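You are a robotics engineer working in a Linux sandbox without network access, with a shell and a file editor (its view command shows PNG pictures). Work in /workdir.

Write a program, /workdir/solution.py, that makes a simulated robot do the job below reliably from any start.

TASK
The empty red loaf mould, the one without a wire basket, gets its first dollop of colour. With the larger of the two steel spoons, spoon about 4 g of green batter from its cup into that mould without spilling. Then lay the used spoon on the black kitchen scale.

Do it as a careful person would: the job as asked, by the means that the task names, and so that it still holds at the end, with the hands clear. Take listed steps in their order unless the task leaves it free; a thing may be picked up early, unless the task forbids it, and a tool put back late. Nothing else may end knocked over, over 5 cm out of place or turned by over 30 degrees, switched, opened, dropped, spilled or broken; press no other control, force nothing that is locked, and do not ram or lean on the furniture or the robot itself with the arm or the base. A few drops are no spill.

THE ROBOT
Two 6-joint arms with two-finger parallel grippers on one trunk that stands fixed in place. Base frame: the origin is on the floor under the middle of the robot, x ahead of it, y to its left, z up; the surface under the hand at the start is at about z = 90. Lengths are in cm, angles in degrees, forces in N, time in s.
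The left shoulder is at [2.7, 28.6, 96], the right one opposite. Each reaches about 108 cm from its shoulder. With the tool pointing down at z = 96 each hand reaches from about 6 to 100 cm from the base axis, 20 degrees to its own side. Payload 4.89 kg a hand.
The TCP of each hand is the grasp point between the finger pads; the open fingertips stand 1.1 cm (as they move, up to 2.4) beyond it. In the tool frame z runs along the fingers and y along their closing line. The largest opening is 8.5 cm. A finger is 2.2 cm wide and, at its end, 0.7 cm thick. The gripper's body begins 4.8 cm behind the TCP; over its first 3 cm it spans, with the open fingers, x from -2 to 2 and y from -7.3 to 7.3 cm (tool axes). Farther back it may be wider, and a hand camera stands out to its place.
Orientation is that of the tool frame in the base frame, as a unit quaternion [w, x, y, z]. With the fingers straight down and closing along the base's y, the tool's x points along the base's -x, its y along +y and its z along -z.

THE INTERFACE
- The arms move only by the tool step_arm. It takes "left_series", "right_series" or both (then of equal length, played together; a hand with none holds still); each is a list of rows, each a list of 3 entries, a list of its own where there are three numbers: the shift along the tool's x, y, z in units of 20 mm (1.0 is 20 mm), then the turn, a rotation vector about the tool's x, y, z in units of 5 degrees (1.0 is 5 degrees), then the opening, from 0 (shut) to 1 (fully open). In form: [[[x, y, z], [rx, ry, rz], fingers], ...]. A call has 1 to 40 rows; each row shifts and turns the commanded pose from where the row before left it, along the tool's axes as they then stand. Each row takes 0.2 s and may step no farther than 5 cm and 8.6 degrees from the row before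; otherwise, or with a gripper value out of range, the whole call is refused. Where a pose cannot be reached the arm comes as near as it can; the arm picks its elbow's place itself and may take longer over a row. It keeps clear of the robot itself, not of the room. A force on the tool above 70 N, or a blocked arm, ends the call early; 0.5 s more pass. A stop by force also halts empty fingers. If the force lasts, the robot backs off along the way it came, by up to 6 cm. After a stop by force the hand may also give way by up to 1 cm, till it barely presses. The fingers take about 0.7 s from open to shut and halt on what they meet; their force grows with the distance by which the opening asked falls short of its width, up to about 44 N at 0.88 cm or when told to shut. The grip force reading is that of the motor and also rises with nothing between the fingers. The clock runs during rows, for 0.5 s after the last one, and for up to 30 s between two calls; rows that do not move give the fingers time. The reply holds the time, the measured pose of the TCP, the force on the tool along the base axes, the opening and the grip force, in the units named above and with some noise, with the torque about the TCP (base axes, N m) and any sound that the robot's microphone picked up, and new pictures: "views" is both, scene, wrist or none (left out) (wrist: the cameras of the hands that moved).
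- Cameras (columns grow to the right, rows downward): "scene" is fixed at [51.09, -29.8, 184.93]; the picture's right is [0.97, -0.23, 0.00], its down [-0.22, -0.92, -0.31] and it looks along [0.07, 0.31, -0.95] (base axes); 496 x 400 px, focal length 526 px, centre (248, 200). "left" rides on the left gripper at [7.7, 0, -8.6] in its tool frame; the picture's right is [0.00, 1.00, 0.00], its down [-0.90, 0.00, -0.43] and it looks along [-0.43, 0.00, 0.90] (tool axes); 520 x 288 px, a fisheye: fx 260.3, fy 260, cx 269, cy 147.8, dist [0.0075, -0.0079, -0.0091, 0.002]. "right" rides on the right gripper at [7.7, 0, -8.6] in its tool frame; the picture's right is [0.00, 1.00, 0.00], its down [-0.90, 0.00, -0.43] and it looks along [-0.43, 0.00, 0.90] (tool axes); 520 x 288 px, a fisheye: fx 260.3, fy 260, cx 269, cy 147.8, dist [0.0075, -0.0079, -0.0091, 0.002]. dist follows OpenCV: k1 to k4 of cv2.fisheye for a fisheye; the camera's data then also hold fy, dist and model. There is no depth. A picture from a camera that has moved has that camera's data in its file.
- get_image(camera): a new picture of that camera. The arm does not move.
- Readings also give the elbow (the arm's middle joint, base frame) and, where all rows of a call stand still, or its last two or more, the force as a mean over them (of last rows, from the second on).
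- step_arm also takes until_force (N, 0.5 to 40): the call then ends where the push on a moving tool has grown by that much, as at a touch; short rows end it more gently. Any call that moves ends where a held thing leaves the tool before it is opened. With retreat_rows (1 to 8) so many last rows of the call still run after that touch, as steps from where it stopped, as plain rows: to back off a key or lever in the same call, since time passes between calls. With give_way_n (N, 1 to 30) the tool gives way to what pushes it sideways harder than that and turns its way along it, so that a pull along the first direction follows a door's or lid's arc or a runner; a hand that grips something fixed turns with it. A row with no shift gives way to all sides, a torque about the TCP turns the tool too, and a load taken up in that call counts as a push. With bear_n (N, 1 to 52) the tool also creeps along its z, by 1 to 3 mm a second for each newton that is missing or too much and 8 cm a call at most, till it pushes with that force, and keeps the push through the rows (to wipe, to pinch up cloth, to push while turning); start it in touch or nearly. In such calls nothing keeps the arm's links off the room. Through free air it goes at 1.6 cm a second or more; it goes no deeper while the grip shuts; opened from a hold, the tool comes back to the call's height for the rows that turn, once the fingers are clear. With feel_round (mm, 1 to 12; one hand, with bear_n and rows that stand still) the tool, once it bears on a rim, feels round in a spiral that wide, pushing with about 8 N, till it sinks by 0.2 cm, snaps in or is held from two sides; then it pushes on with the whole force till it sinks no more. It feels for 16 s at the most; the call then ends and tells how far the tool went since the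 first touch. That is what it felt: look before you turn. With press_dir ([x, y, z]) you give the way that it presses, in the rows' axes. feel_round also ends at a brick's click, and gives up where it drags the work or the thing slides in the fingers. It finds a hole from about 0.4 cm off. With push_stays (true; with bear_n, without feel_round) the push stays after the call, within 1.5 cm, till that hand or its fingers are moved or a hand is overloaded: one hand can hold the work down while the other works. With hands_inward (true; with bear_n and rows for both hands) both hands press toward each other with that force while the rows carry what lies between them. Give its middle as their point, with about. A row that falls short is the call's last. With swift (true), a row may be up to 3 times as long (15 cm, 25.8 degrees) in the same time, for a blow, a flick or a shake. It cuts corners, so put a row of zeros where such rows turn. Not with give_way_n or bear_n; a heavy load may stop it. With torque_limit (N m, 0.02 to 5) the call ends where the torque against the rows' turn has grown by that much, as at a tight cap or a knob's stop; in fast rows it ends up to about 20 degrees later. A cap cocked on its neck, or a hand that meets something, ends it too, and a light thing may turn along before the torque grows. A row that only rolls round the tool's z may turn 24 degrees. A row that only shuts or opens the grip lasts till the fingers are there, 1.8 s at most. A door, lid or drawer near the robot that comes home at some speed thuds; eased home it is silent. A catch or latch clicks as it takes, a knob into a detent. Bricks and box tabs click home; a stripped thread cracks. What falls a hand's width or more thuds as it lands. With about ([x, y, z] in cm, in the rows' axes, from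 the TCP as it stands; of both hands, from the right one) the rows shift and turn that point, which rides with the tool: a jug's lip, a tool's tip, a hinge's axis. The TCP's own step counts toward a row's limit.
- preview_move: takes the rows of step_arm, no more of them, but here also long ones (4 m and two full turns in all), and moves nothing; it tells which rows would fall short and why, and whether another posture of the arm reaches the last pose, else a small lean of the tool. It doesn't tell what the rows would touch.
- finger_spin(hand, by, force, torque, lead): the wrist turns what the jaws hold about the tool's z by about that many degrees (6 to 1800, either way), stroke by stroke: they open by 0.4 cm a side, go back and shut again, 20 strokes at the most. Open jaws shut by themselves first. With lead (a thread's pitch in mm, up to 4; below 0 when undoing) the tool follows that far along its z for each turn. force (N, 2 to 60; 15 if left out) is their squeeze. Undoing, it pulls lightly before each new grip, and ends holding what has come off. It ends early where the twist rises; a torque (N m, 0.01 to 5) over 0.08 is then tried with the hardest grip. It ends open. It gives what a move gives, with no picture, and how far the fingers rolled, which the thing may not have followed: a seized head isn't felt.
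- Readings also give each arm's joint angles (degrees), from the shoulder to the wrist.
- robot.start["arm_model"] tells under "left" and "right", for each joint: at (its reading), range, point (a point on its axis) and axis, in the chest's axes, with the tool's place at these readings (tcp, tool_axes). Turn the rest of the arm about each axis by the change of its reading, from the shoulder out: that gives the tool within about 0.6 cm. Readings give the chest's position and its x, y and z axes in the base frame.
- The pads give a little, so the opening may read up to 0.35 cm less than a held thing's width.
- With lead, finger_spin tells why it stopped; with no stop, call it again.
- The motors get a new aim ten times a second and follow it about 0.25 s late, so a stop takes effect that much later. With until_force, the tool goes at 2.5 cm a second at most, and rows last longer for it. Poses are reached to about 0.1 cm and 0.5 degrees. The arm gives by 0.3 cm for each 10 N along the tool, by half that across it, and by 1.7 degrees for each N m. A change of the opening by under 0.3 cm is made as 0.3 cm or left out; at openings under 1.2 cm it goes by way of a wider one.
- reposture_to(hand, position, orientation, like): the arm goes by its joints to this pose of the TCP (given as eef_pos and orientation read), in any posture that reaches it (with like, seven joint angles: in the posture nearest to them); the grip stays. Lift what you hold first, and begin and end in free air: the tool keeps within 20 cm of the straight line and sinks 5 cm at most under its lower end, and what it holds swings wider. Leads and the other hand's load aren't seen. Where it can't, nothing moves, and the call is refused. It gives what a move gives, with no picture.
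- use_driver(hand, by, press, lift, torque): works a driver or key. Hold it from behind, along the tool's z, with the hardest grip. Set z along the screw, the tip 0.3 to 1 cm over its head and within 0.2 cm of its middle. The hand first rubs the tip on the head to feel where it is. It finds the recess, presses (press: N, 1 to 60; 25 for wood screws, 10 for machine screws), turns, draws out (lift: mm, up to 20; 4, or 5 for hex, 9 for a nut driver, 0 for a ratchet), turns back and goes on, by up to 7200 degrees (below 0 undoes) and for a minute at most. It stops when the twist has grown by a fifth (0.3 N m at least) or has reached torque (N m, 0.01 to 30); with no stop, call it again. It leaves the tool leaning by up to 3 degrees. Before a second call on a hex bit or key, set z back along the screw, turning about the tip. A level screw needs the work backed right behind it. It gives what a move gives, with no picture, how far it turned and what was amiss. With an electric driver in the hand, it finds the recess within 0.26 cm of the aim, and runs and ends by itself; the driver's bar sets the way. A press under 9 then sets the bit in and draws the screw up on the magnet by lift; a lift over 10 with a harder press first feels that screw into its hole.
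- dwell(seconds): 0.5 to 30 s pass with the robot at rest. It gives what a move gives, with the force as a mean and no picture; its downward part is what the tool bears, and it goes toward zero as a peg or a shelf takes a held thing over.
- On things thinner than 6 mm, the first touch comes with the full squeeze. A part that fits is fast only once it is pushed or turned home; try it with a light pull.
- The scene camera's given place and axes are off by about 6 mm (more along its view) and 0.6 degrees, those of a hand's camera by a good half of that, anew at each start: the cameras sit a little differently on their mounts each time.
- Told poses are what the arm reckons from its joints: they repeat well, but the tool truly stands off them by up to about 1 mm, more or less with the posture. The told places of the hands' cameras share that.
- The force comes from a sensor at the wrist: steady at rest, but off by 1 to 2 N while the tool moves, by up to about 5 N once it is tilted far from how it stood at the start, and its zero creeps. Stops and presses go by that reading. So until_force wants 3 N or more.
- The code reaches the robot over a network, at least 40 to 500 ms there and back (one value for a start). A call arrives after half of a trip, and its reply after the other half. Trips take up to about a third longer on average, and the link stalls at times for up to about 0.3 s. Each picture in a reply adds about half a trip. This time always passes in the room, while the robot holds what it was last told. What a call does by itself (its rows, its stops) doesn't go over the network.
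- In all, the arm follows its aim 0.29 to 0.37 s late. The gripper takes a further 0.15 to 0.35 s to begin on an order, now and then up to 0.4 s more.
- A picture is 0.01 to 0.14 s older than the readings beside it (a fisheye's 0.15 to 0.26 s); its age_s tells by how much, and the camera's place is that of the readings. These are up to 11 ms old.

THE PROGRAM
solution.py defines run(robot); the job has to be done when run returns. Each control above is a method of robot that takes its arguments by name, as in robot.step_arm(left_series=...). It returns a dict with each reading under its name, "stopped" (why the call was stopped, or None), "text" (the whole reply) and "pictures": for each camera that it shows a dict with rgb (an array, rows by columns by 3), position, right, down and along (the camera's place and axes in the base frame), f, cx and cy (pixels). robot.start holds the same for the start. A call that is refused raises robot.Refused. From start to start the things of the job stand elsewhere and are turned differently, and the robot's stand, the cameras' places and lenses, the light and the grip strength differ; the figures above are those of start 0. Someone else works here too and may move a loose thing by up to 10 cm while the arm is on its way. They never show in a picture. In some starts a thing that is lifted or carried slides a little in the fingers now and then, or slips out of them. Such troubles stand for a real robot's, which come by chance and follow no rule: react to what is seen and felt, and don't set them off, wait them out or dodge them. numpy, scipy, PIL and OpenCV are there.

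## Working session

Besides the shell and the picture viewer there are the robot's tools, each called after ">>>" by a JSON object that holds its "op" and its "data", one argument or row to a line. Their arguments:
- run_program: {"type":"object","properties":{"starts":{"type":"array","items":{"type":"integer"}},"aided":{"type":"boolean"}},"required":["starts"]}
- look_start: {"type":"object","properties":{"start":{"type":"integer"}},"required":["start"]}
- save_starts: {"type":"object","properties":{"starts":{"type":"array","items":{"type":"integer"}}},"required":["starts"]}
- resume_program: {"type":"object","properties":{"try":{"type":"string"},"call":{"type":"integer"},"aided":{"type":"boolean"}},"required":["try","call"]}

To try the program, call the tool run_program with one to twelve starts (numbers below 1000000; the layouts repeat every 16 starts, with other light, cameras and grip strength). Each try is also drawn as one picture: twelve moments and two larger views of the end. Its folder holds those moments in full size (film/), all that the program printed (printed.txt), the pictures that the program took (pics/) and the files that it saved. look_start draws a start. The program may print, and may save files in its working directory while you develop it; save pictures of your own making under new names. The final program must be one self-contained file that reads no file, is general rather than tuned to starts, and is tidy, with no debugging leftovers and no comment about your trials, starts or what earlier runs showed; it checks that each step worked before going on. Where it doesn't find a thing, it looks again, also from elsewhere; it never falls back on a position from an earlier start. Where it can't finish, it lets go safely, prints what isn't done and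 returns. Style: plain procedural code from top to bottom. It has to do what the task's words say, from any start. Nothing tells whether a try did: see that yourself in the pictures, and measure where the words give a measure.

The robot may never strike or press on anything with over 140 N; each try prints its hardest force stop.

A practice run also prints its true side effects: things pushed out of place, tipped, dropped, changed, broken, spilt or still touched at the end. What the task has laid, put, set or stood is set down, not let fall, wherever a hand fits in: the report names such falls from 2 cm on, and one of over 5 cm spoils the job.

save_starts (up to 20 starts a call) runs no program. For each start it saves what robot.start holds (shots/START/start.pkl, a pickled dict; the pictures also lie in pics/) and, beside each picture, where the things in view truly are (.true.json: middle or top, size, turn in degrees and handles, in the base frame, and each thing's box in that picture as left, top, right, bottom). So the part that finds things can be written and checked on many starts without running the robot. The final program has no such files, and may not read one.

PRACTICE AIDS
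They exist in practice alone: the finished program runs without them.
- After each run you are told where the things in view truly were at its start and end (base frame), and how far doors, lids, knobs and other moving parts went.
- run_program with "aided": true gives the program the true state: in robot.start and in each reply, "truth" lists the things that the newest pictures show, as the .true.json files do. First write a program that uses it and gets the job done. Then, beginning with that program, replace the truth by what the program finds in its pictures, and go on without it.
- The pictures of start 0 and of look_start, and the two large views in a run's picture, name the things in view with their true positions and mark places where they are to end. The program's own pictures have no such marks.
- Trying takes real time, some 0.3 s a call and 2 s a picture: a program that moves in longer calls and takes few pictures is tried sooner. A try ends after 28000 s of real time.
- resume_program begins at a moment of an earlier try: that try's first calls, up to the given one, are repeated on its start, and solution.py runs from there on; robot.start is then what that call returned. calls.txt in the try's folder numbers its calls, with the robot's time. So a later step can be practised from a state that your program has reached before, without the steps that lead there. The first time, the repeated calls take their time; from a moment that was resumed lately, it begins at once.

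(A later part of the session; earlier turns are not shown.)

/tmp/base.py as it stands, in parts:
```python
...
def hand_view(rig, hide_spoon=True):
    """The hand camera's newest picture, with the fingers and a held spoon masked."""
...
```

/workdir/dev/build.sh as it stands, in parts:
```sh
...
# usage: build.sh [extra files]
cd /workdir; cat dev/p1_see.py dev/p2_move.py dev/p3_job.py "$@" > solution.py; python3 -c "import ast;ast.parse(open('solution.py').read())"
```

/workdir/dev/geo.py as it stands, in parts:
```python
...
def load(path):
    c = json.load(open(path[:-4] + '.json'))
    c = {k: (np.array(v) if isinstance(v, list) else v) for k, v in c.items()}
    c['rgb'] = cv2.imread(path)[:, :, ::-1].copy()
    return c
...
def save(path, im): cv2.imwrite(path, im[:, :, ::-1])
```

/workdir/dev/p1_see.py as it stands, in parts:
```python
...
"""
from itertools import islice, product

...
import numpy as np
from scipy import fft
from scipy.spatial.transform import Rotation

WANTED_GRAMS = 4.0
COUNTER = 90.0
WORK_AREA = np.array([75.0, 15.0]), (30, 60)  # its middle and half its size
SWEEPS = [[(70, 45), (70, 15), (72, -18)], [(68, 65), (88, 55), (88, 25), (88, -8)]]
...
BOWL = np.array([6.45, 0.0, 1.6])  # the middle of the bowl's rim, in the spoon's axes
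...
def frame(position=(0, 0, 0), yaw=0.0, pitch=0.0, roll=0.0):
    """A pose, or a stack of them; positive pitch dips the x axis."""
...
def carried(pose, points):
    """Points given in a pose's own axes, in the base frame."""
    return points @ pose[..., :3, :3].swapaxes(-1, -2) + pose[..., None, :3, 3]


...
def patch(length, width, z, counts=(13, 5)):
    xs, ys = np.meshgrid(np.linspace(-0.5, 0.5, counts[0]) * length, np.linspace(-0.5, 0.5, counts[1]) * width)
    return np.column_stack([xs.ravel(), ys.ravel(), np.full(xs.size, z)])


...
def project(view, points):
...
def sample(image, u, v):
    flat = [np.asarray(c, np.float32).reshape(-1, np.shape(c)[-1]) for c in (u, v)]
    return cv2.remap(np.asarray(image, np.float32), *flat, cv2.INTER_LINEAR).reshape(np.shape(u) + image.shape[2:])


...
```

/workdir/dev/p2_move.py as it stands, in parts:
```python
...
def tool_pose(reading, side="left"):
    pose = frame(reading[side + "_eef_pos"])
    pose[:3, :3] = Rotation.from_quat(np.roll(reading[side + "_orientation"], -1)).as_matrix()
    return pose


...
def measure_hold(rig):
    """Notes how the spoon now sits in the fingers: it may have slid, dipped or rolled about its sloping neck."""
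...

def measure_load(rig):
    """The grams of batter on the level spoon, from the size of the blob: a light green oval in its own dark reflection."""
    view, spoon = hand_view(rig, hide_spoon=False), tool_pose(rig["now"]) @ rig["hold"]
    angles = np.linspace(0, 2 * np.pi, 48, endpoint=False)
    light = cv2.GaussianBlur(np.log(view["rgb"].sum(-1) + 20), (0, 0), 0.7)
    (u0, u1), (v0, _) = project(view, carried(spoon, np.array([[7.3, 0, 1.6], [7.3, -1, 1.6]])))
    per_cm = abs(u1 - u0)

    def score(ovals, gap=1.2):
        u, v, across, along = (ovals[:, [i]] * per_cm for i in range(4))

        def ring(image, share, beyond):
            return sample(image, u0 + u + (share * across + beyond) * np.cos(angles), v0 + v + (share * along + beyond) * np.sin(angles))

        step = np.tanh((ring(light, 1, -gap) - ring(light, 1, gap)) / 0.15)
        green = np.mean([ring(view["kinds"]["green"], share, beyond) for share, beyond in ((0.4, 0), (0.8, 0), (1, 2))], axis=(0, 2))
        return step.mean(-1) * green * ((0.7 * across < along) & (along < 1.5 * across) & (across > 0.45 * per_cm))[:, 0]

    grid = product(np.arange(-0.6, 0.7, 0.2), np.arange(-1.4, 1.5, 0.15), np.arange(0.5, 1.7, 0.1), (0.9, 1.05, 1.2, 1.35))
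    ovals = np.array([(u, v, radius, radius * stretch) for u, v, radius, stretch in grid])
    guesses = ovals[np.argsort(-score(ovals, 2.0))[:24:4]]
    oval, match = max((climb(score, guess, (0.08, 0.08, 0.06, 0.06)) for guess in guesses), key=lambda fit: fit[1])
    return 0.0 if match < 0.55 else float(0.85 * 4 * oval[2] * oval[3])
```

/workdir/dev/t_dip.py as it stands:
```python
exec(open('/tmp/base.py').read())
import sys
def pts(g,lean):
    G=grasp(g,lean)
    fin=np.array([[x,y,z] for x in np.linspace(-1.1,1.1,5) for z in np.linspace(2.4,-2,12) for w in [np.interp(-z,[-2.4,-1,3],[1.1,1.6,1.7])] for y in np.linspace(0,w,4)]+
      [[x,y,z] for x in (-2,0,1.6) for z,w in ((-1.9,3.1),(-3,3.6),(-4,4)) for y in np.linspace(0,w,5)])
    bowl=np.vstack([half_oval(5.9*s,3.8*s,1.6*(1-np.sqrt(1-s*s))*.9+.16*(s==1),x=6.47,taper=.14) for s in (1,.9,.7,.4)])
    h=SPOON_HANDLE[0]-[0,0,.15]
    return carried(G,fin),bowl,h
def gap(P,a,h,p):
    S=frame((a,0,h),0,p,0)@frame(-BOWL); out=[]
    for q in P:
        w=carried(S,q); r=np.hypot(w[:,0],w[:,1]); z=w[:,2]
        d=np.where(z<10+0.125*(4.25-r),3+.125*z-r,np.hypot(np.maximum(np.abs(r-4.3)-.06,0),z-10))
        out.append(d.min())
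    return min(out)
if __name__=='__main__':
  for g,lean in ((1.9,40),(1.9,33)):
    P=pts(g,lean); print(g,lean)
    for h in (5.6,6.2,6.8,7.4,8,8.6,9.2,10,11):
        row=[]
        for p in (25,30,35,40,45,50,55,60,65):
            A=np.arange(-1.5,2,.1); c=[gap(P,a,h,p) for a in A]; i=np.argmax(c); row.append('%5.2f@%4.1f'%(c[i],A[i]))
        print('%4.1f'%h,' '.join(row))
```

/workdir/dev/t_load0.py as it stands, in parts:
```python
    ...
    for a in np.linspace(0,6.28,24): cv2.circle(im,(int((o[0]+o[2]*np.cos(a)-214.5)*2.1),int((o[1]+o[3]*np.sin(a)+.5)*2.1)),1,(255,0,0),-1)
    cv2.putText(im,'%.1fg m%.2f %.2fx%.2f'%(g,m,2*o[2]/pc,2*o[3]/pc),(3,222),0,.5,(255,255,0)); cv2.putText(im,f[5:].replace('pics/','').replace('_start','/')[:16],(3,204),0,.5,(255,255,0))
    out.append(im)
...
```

View /workdir/v/a.png

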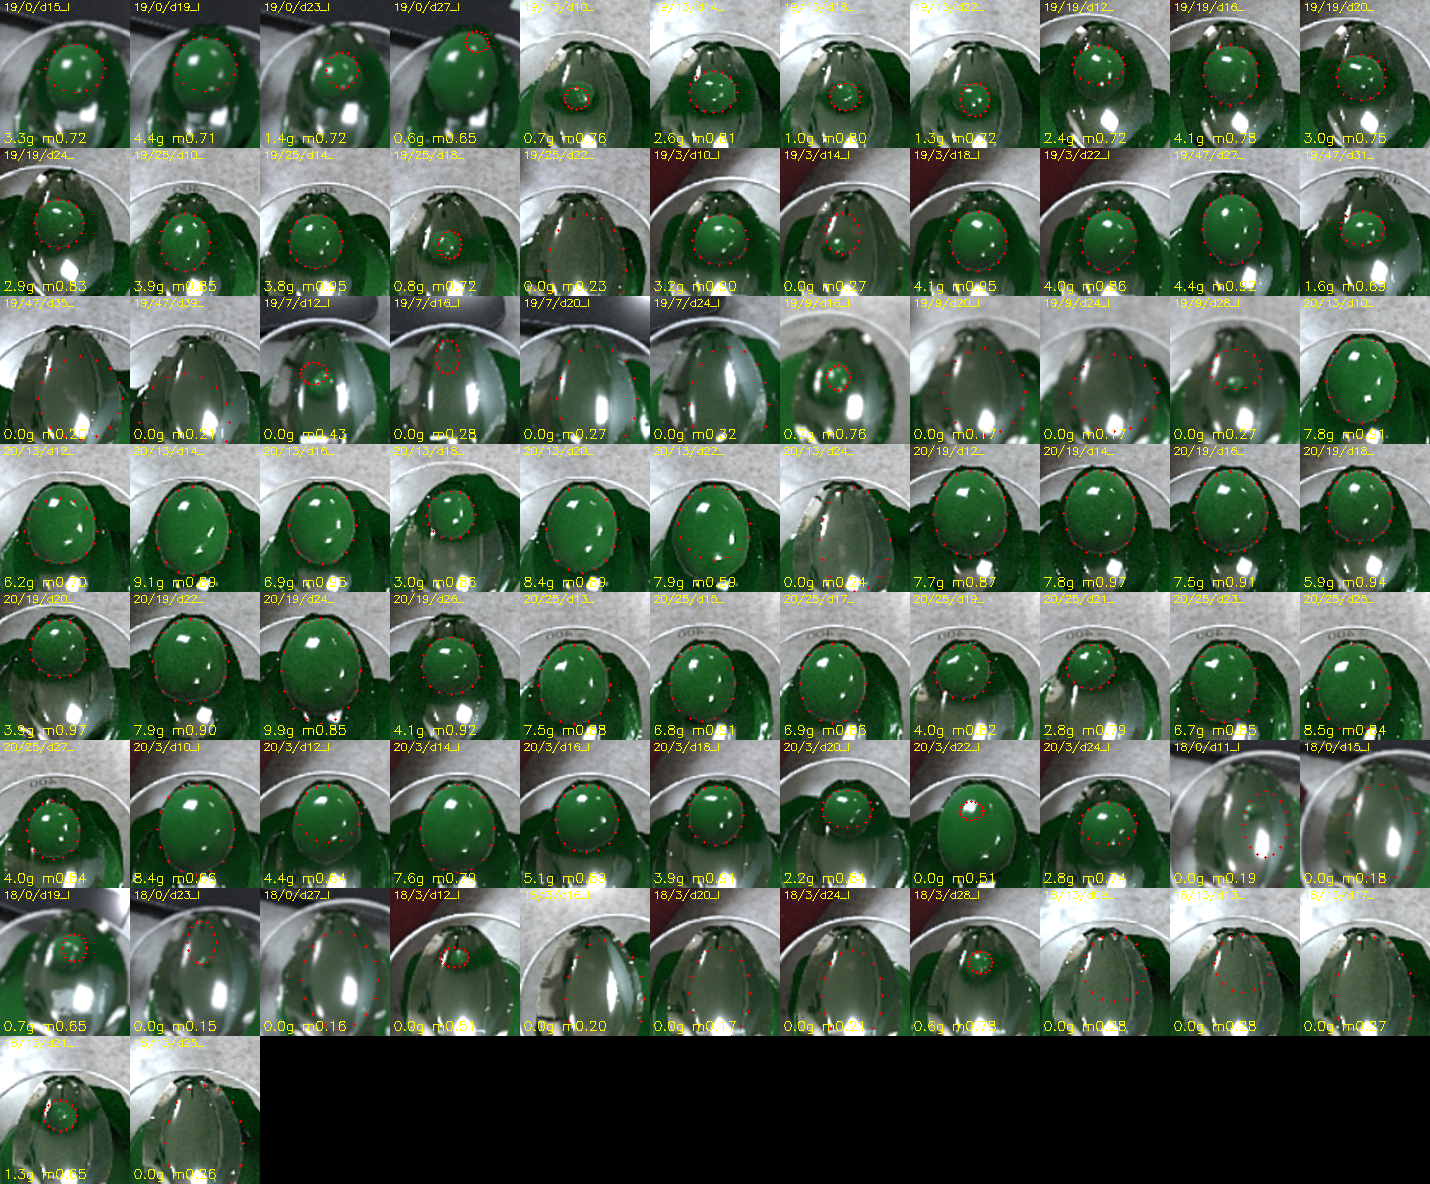

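```bash
cd /workdir; cat > /tmp/v.py <<'E'
import sys,pickle,glob; sys.path.insert(0,'dev'); import geo
exec(open('/tmp/base.py').read())
rows=[]
for f in ['019_start0/d15','019_start0/d27','020_start3/d12','020_start3/d24','020_start25/d19','020_start13/d18']:
    rig=pickle.load(open('runs/'+f+'_load.pkl','rb')); v=hand_view(rig,False); c=v['rgb'][42:140,230:310]
    r,g,b=np.moveaxis(c,-1,0)
    ims=[c*1.5]+[np.dstack([x]*3) for x in (np.log((g+10)/10)*100,np.log((r+10)/10)*130,np.log((np.maximum(g-r,0)+8)/8)*100)]
    rows.append(np.vstack([cv2.resize(np.clip(i,0,255).astype(np.uint8),None,fx=2.6,fy=2.6,interpolation=cv2.INTER_CUBIC) for i in ims]))
geo.save('v/a.png',np.hstack(rows))
E
python3 /tmp/v.py
```

```text
(no output)
```

View /workdir/v/a.png

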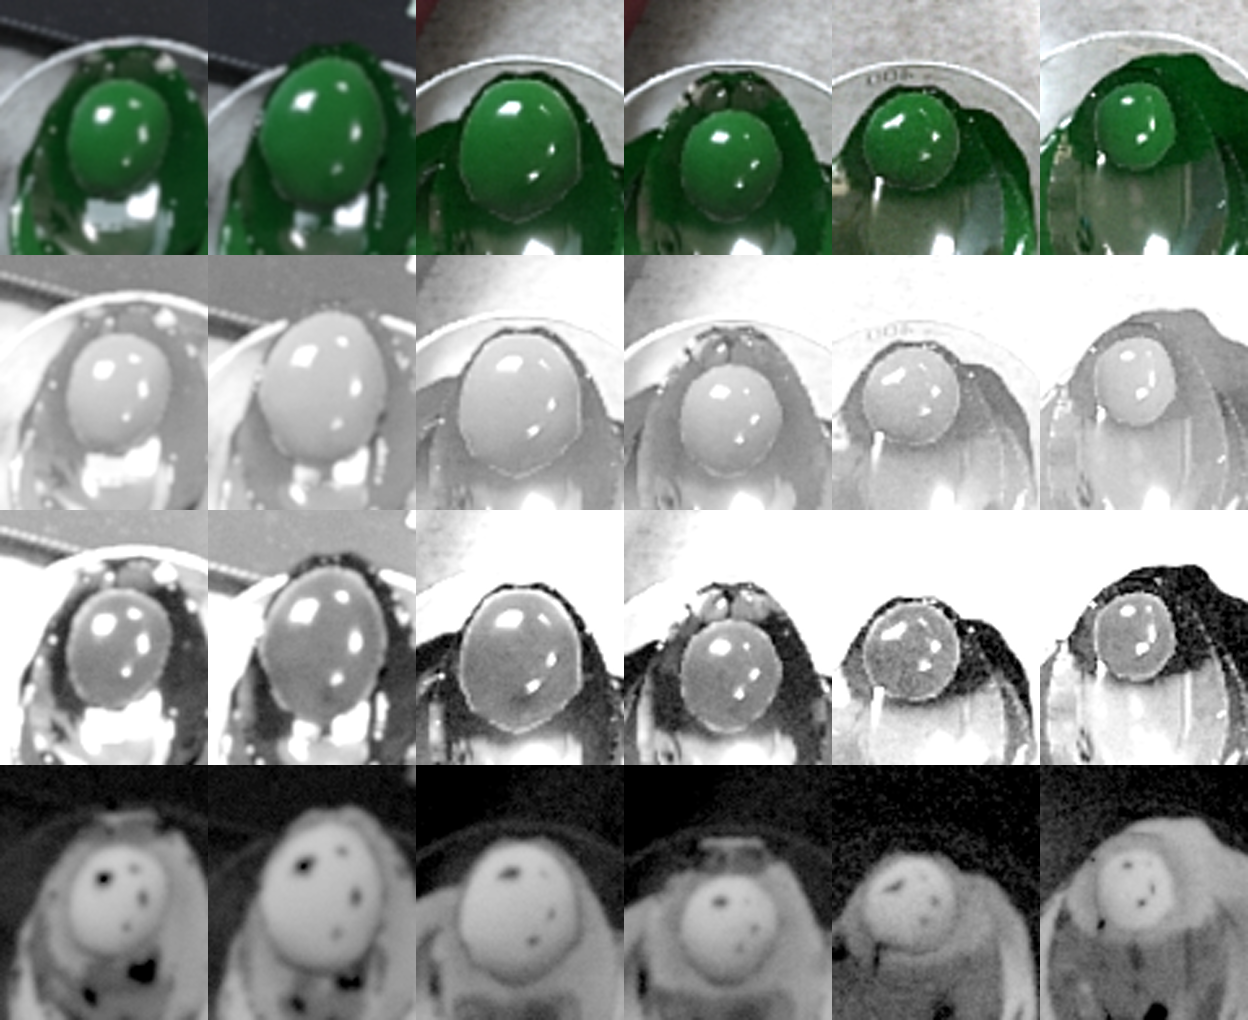

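```bash
cd /workdir; python3 - <<'E'
s=open('dev/p2_move.py').read()
s=s.replace('''np.log(view["rgb"].sum(-1) + 20), (0, 0), 0.7)''','''np.log(view["rgb"][..., ::2].sum(-1) + 20), (0, 0), 0.7)''')
s=s.replace("ring(light, 1, gap)) / 0.15)","ring(light, 1, gap)) / 0.25)")
open('dev/p2_move.py','w').write(s)
E
python3 dev/t_load.py runs/019_*/d*_load.pkl runs/020_*/d*_load.pkl runs/018_start{0,3,13}/d*_load.pkl
```

```text
time 0.21388649940490723
```

View /workdir/v/a.png

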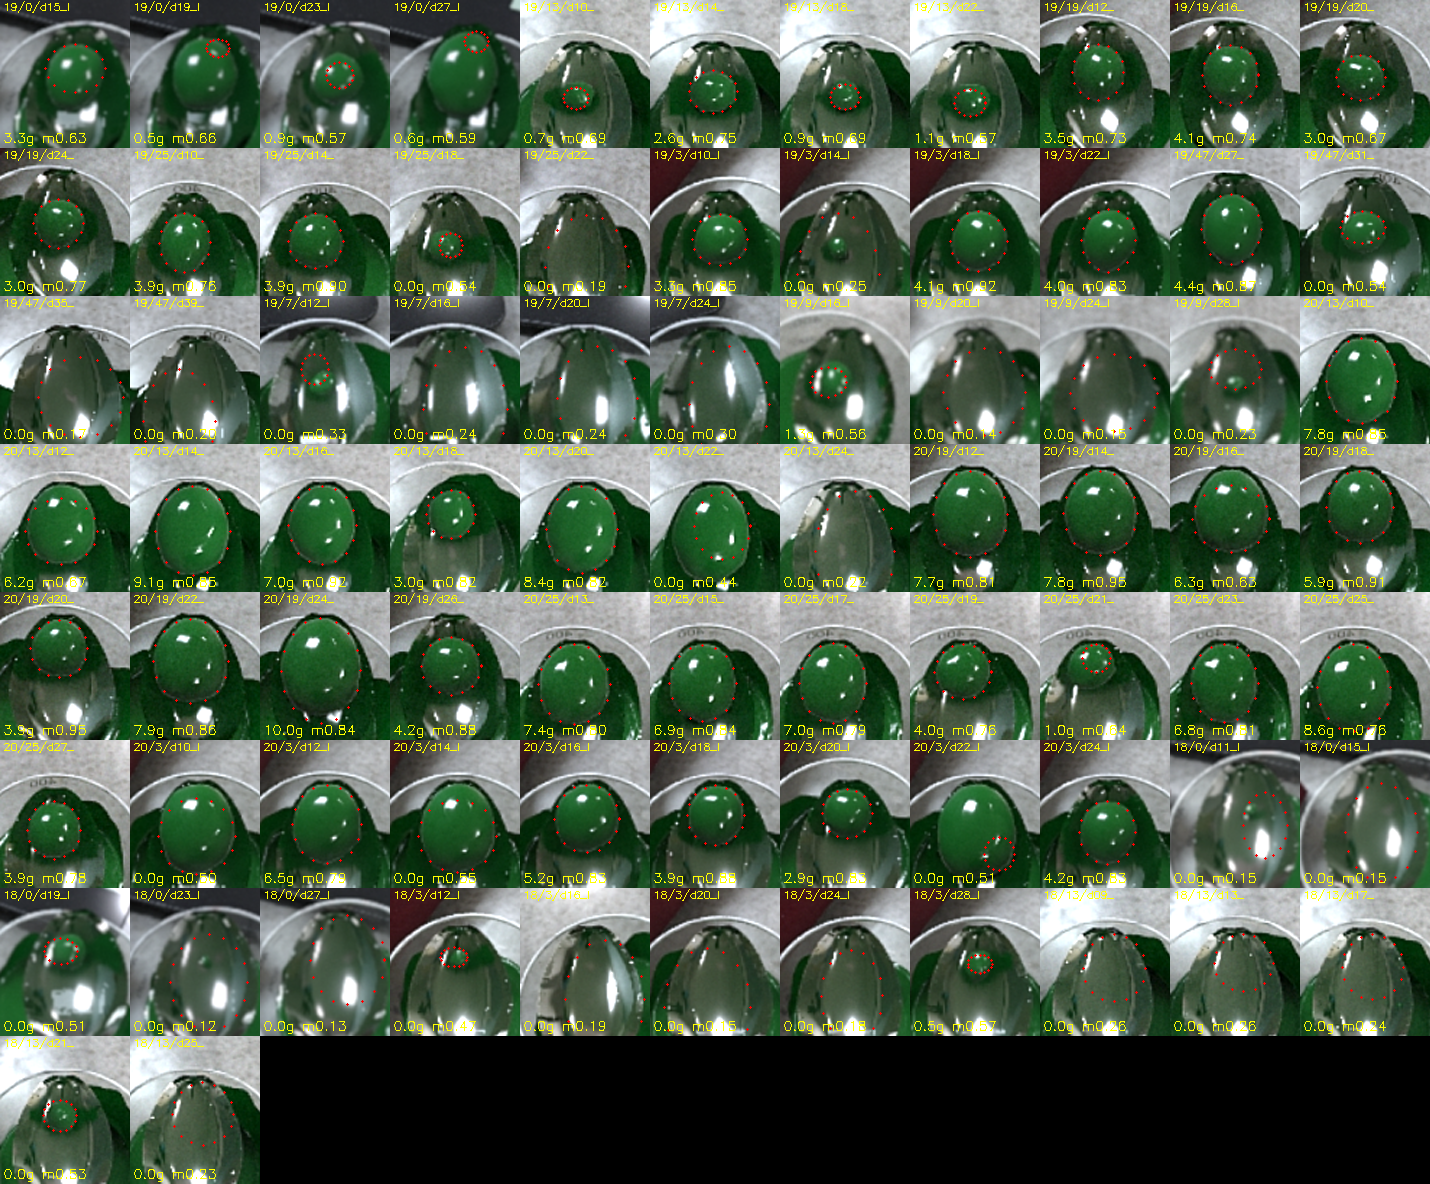

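```bash
cd /workdir; python3 - <<'E'
s=open('dev/p2_move.py').read()
i=s.index('def measure_load')
s=s[:i]+'''def best_loop(edges):
    """The columns of the smooth closed path that gathers the most, where rows are directions and columns distances."""
    def gathered(rows):
        return np.array(list(accumulate(rows, lambda total, row: maximum_filter1d(total, 5) + row)))[len(edges):]

    twice = np.vstack([edges, edges])
    return (gathered(twice) + gathered(twice[::-1])[::-1] - edges).argmax(1)


def measure_load(rig):
    """The grams of batter on the level spoon, from the area of the blob: light green, set off by its own dark reflection."""
    view, bowl = hand_view(rig, hide_spoon=False), tool_pose(rig["now"]) @ rig["hold"] @ frame(BOWL + [1, 0, 0])
    red, green, blue = np.moveaxis(view["rgb"], -1, 0)
    spots = np.array(project(view, carried(bowl, patch(2.6, 1.2, 0, (27, 13)))))
    u, v = spots[:, sample(cv2.GaussianBlur(green - red, (0, 0), 5), *spots).argmax()]
    per_cm = np.ptp(spots[0]) / 1.2
    angles, radii = np.linspace(0, 2 * np.pi, 72, endpoint=False)[:, None], np.arange(0.3, 2.4, 0.025)

    def rays(image, beyond):
        return sample(image, u + (radii * per_cm + beyond) * np.cos(angles), v + (radii * per_cm + beyond) * np.sin(angles))

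    light, is_green = cv2.GaussianBlur(np.log(red + green / 4 + blue + 20), (0, 0), 0.7), view["kinds"]["green"]
    edges = np.tanh((rays(light, -1.2) - rays(light, 1.2)) / 0.2) * rays(is_green, -3) * rays(is_green, 1.5)
    loop = best_loop(edges)
    match = edges[np.arange(len(loop)), loop].mean()
    return 0.0 if match < 0.45 else float(GRAMS_PER_CM2 * np.pi * np.mean(radii[loop] ** 2))
'''
open('dev/p2_move.py','w').write(s)
s=open('dev/p1_see.py').read()
s=s.replace("from itertools import islice, product","from itertools import accumulate, islice, product").replace("from scipy import fft\n","from scipy import fft\nfrom scipy.ndimage import maximum_filter1d\n")
s=s.replace("WANTED_GRAMS = 4.0\n","WANTED_GRAMS = 4.0\nGRAMS_PER_CM2 = 1.08  # of a blob of batter, seen from above\n")
open('dev/p1_see.py','w').write(s)
E
cat > dev/t_load.py <<'E'
import sys, pickle, glob, time, os
sys.path.insert(0,'dev'); import geo
from multiprocessing import Pool
src=''.join(open(f'dev/{f}.py').read() for f in ('p1_see','p2_move','p3_job'))
exec(src.replace("    return 0.0 if match <","    global L; L=locals()\n    return 0.0 if match <"))
def one(f):
    rig=pickle.load(open(f,'rb')); t0=time.time()
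    if os.environ.get('HOLD'): measure_hold(rig)
    g=measure_load(rig); dt=time.time()-t0; m=L['match']
    v=L['view']; Z=1.45; u0,v0=224,42
    im=cv2.resize(np.clip(v['rgb'][v0:v0+102,u0:u0+90]*1.4,0,255).astype(np.uint8),None,fx=Z,fy=Z,interpolation=cv2.INTER_CUBIC)
    R=L['radii'][L['loop']]*L['per_cm']; A=L['angles'][:,0]
    for a,r in list(zip(A,R))[::3]+[(0,0)]: cv2.circle(im,(int((L['u']+r*np.cos(a)-u0+.5)*Z),int((L['v']+r*np.sin(a)-v0+.5)*Z)),1,(255,0,0),-1)
    cv2.putText(im,'%.1fg m%.2f'%(g,m),(3,142),0,.45,(255,255,0)); cv2.putText(im,f[6:].replace('_start','/')[:10],(3,10),0,.35,(0,0,255))
    return im,(f,g,m,R/L['per_cm'],dt)
if __name__=='__main__':
    r=Pool(os.cpu_count()).map(one,sys.argv[1:]); out=[x[0] for x in r]
    pickle.dump([x[1] for x in r],open('/tmp/loads.pkl','wb')); print('time',max(x[1][4] for x in r))
    out+=[out[0]*0]*(-len(out)%11)
    geo.save('v/a.png',np.vstack([np.hstack(out[i:i+11]) for i in range(0,len(out),11)]))
E
python3 dev/t_load.py runs/019_*/d*_load.pkl runs/020_*/d*_load.pkl runs/018_start{0,3,13}/d*_load.pkl
```

```text
time 0.14535808563232422
```

View /workdir/v/a.png

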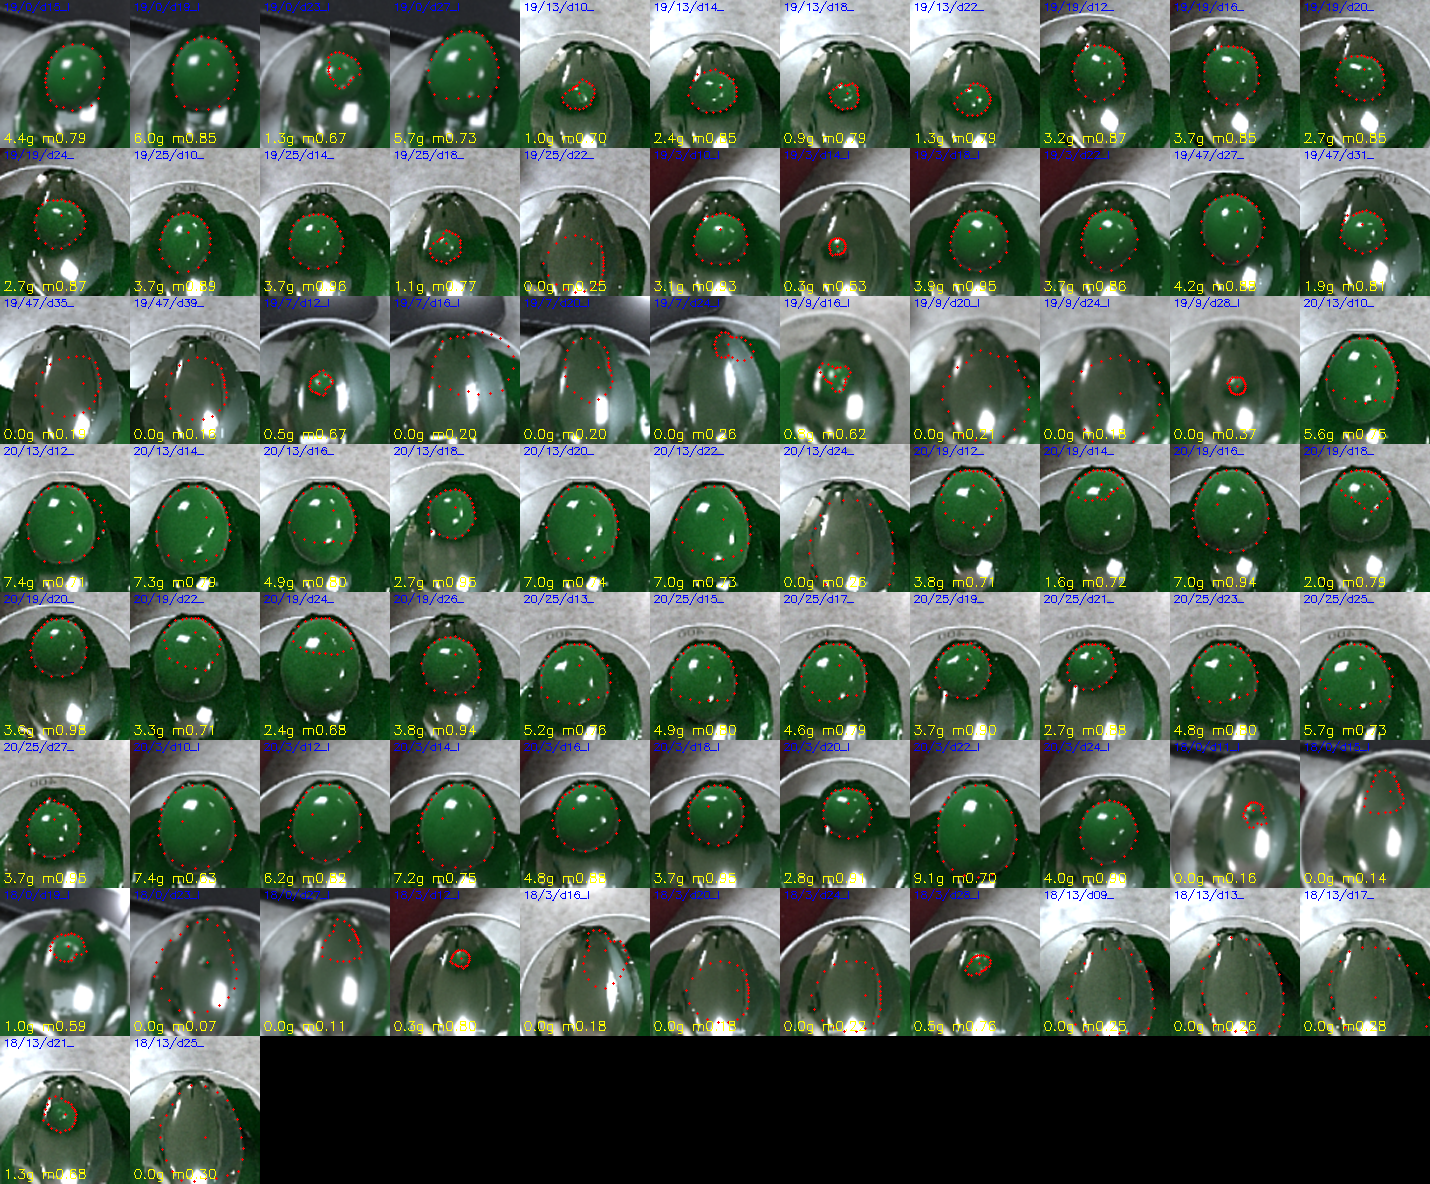

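```bash
cd /workdir; python3 - <<'E'
s=open('dev/p2_move.py').read()
i=s.index('def measure_load')
s=s[:i]+'''def measure_load(rig):
    """The grams of batter on the level spoon, from the area of the blob: light green, set off by its own dark reflection."""
    view, bowl = hand_view(rig, hide_spoon=False), tool_pose(rig["now"]) @ rig["hold"] @ frame(BOWL + [1, 0, 0])
    us, vs = project(view, carried(bowl, patch(2.7, 1.0, 0, (10, 3))))
    per_cm = abs(us[-5] - us[5])
    light, green = cv2.GaussianBlur(np.log(view["rgb"] @ [1, 0.25, 1] + 20), (0, 0), 0.7), view["kinds"]["green"]
    angles, radii = np.linspace(0, 2 * np.pi, 72, endpoint=False)[:, None], np.arange(0.3, 2.2, 0.025)

    def blob_round(u, v):
        def rays(image, beyond):
            return sample(image, u + (radii * per_cm + beyond) * np.cos(angles), v + (radii * per_cm + beyond) * np.sin(angles))

        edges = np.tanh((rays(light, -1.2) - rays(light, 1.2)) / 0.2) * rays(green, -3) * rays(green, 1.5)
        loop = best_loop(edges)
        area = np.pi * np.mean(radii[loop] ** 2)
        return edges[np.arange(len(loop)), loop].mean() + 0.02 * area, area

    match, area = max(map(blob_round, us, vs))
    return float(GRAMS_PER_CM2 * area) if match > 0.55 else 0.0
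'''
open('dev/p2_move.py','w').write(s)
t=open('dev/t_load.py').read()
t=t.replace('''exec(src.replace("    return 0.0 if match <","    global L; L=locals()\\n    return 0.0 if match <"))''','''exec(src.replace("+ 0.02 * area, area","+ 0.02 * area, area, u, v, radii[loop]").replace("    match, area = max(map(blob_round, us, vs))","    match, area, u, v, RR = max(map(blob_round, us, vs), key=lambda r: r[0]); global L; L=locals()"))''')
t=t.replace("L['radii'][L['loop']]","L['RR']")
open('dev/t_load.py','w').write(t)
E
python3 dev/t_load.py runs/019_*/d*_load.pkl runs/020_*/d*_load.pkl runs/018_start{0,3,13}/d*_load.pkl
```

```text
time 0.21618962287902832
```

View /workdir/v/a.png

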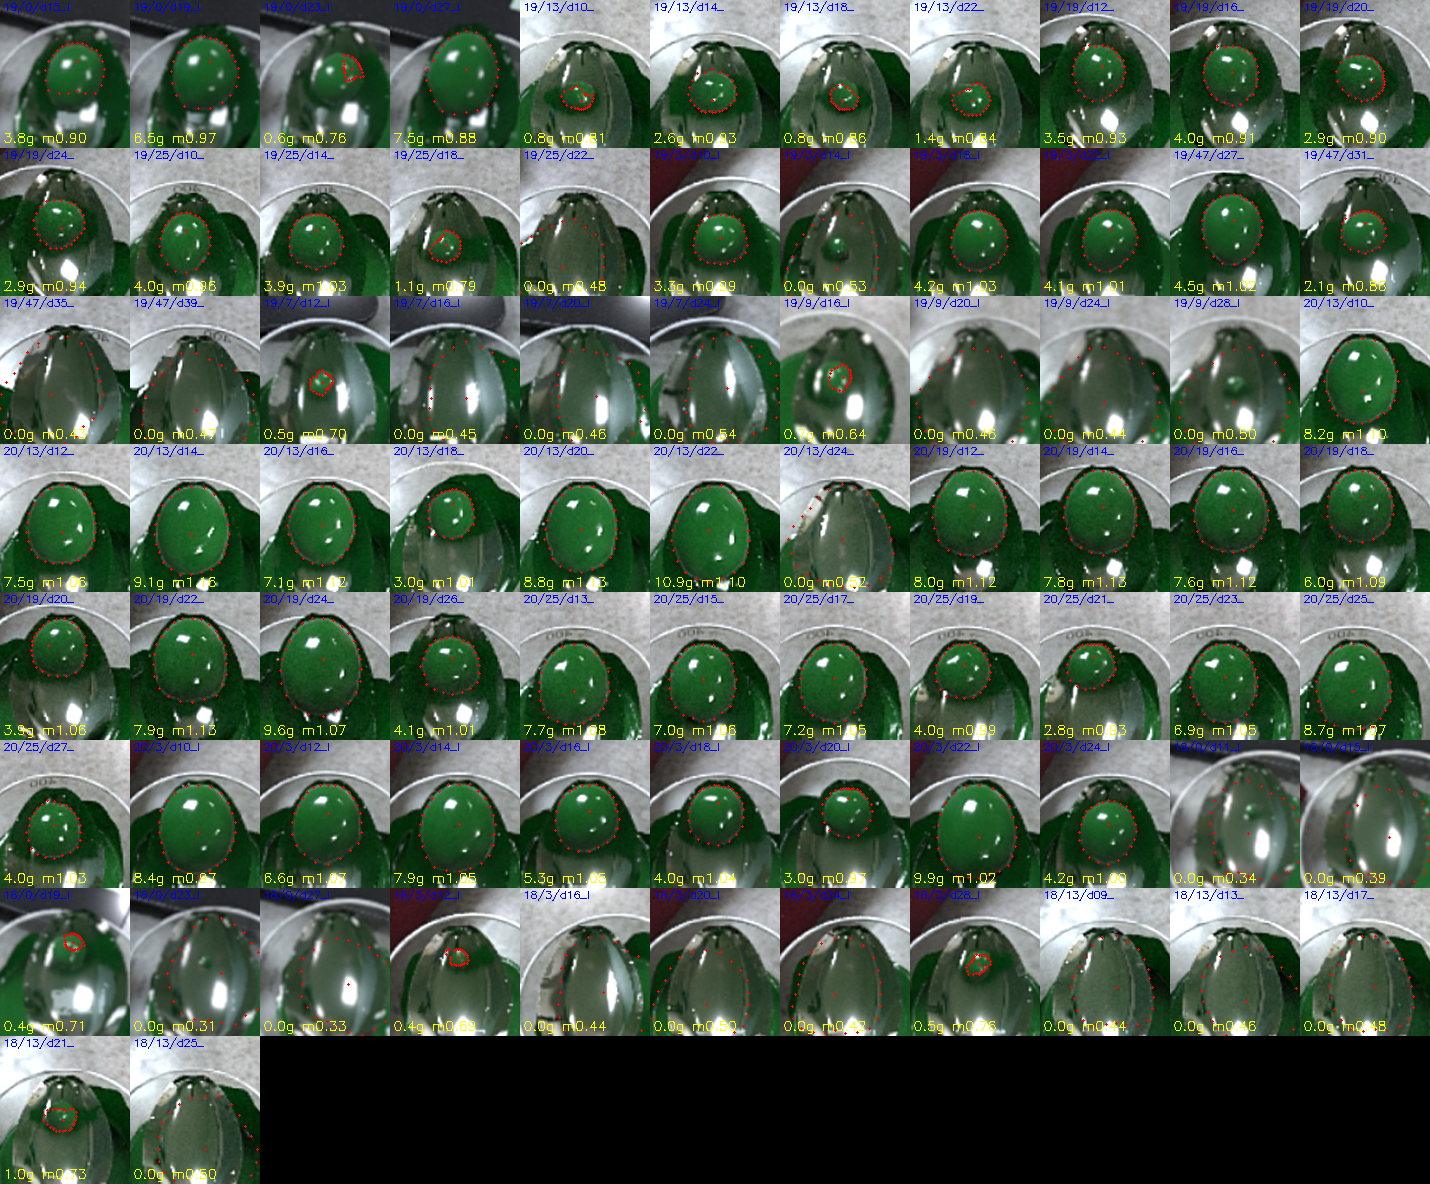

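```bash
cd /workdir; python3 - <<'E'
s=open('dev/p2_move.py').read()
s=s.replace("loop].mean() + 0.02 * area, area","loop].mean() * area ** 0.15, area").replace("np.arange(0.3, 2.2, 0.025)","np.arange(0.35, 2.2, 0.025)")
s=s.replace("return float(GRAMS_PER_CM2 * area) if match > 0.55 else 0.0","return float(0.55 * area ** 1.25) if match > 0.58 else 0.0")
open('dev/p2_move.py','w').write(s)
s=open('dev/p1_see.py').read()
s=s.replace("GRAMS_PER_CM2 = 1.08  # of a blob of batter, seen from above\n","")
open('dev/p1_see.py','w').write(s)
t=open('dev/t_load.py').read()
t=t.replace('"+ 0.02 * area, area","+ 0.02 * area, area, u','"** 0.15, area","** 0.15, area, u')
open('dev/t_load.py','w').write(t)
E
python3 dev/t_load.py runs/019_*/d*_load.pkl runs/020_*/d*_load.pkl runs/018_start{0,3,13}/d*_load.pkl; python3 -c "
import pickle
print(' '.join('%.1f/%.2f'%(r[1],r[2]) for r in pickle.load(open('/tmp/loads.pkl','rb'))))"
cat dev/p1_see.py dev/p2_move.py dev/p3_job.py > /tmp/base.py; cat > /tmp/g.py <<'E'
exec(open('/tmp/base.py').read())
exec(open('dev/t_dip.py').read().split("if __name__")[0].split("import sys")[1])
P=pts(2.1,40)
print('    ',' '.join('%10d'%p for p in (20,25,30,35,40,45,48,52,56)))
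for h in (6,6.4,6.8,7.4,8,8.4,8.8,9.2,9.6,10,10.5,11):
    row=[]
    for p in (20,25,30,35,40,45,48,52,56):
        A=np.arange(-1.5,2,.1); c=[gap(P,a,h,p) for a in A]; i=np.argmax(c); row.append('%5.2f@%4.1f'%(c[i],A[i]))
    print('%4.1f'%h,' '.join(row))
E
python3 /tmp/g.py
```

```text
time 0.22408342361450195
3.5/1.00 5.2/1.11 1.0/0.72 6.2/0.99 0.5/0.69 1.6/1.00 0.4/0.81 0.8/0.84 2.4/1.03 2.8/1.02 1.9/0.98 1.9/1.03 2.8/1.08 2.8/1.17 0.6/0.76 0.0/0.39 2.2/1.10 0.0/0.46 3.0/1.17 2.9/1.14 3.3/1.17 1.2/0.90 0.0/0.30 0.0/0.36 0.2/0.60 0.0/0.33 0.0/0.41 0.0/0.46 0.0/0.57 0.0/0.31 0.0/0.26 0.0/0.38 6.9/1.28 6.2/1.24 7.9/1.36 5.8/1.31 2.0/1.11 7.5/1.33 9.9/1.27 0.0/0.39 6.7/1.31 6.5/1.32 6.3/1.31 4.6/1.27 2.8/1.20 6.6/1.33 8.5/1.24 2.9/1.14 6.4/1.26 5.7/1.23 5.8/1.22 2.8/1.11 1.8/1.02 5.6/1.22 7.5/1.25 2.8/1.17 7.2/1.11 5.3/1.24 6.6/1.22 4.0/1.21 2.8/1.17 2.0/1.06 8.8/1.17 3.0/1.13 0.0/0.24 0.0/0.28 0.9/0.62 0.0/0.16 0.0/0.19 0.0/0.48 0.0/0.30 0.0/0.41 0.0/0.33 0.2/0.66 0.0/0.37 0.0/0.37 0.0/0.40 0.5/0.70 0.0/0.41
             20         25         30         35         40         45         48         52         56
 6.0 -7.02@ 1.9 -4.10@ 1.9 -2.04@ 1.9 -0.70@ 1.8  0.06@ 1.1  0.29@ 1.1  0.43@ 1.0  0.63@ 1.0  0.84@ 0.9
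 6.4 -5.85@ 1.9 -3.21@ 1.9 -1.17@ 1.9 -0.25@ 1.4  0.15@ 1.1  0.34@ 1.1  0.48@ 1.0  0.68@ 1.0  0.89@ 0.9
 6.8 -4.66@ 1.9 -2.03@ 1.9 -0.60@ 1.6 -0.02@ 1.2  0.20@ 1.1  0.39@ 1.1  0.53@ 1.0  0.73@ 1.0  0.95@ 0.9
 7.4 -2.66@ 1.8 -0.56@ 1.6 -0.13@ 1.3  0.08@ 1.2  0.27@ 1.1  0.46@ 1.1  0.64@ 1.0  0.90@ 0.9  1.16@ 0.7
 8.0 -0.65@ 1.7 -0.22@ 1.3 -0.03@ 1.2  0.15@ 1.2  0.39@ 1.1  0.74@ 0.9  0.96@ 0.7  1.28@ 0.6  1.58@ 0.4
 8.4 -0.27@ 1.4 -0.10@ 1.3  0.14@-1.0  0.40@-1.1  0.68@-0.7  1.08@ 0.6  1.32@ 0.4  1.63@ 0.3  1.88@ 0.2
 8.8 -0.17@ 1.3  0.23@-1.2  0.50@-1.0  0.78@-0.8  1.07@ 0.4  1.44@ 0.2  1.66@ 0.1  1.94@ 0.0  2.08@ 0.0
 9.2 -0.07@ 1.3  0.58@-0.9  0.85@-0.7  1.13@-0.5  1.47@-0.2  1.79@-0.1  1.89@ 0.0  2.03@ 0.0  2.11@ 0.0
 9.6  0.67@-0.8  0.93@-0.6  1.18@-0.4  1.50@-0.2  1.75@-0.1  1.89@-0.1  1.94@ 0.0  2.08@ 0.0  2.16@ 0.0
10.0  0.96@-0.5  1.22@-0.3  1.53@-0.1  1.70@-0.1  1.84@-0.1  1.95@-0.1  2.02@-0.1  2.13@ 0.0  2.22@ 0.0
10.5  1.36@-0.3  1.60@-0.2  1.75@-0.2  1.82@-0.2  1.93@-0.2  2.05@-0.1  2.15@-0.1  2.24@-0.1  2.33@ 0.0
11.0  1.67@-0.3  1.77@-0.3  1.86@-0.3  1.99@-0.3  2.10@-0.3  2.21@-0.2  2.30@-0.2  2.35@-0.1  2.42@-0.1
```

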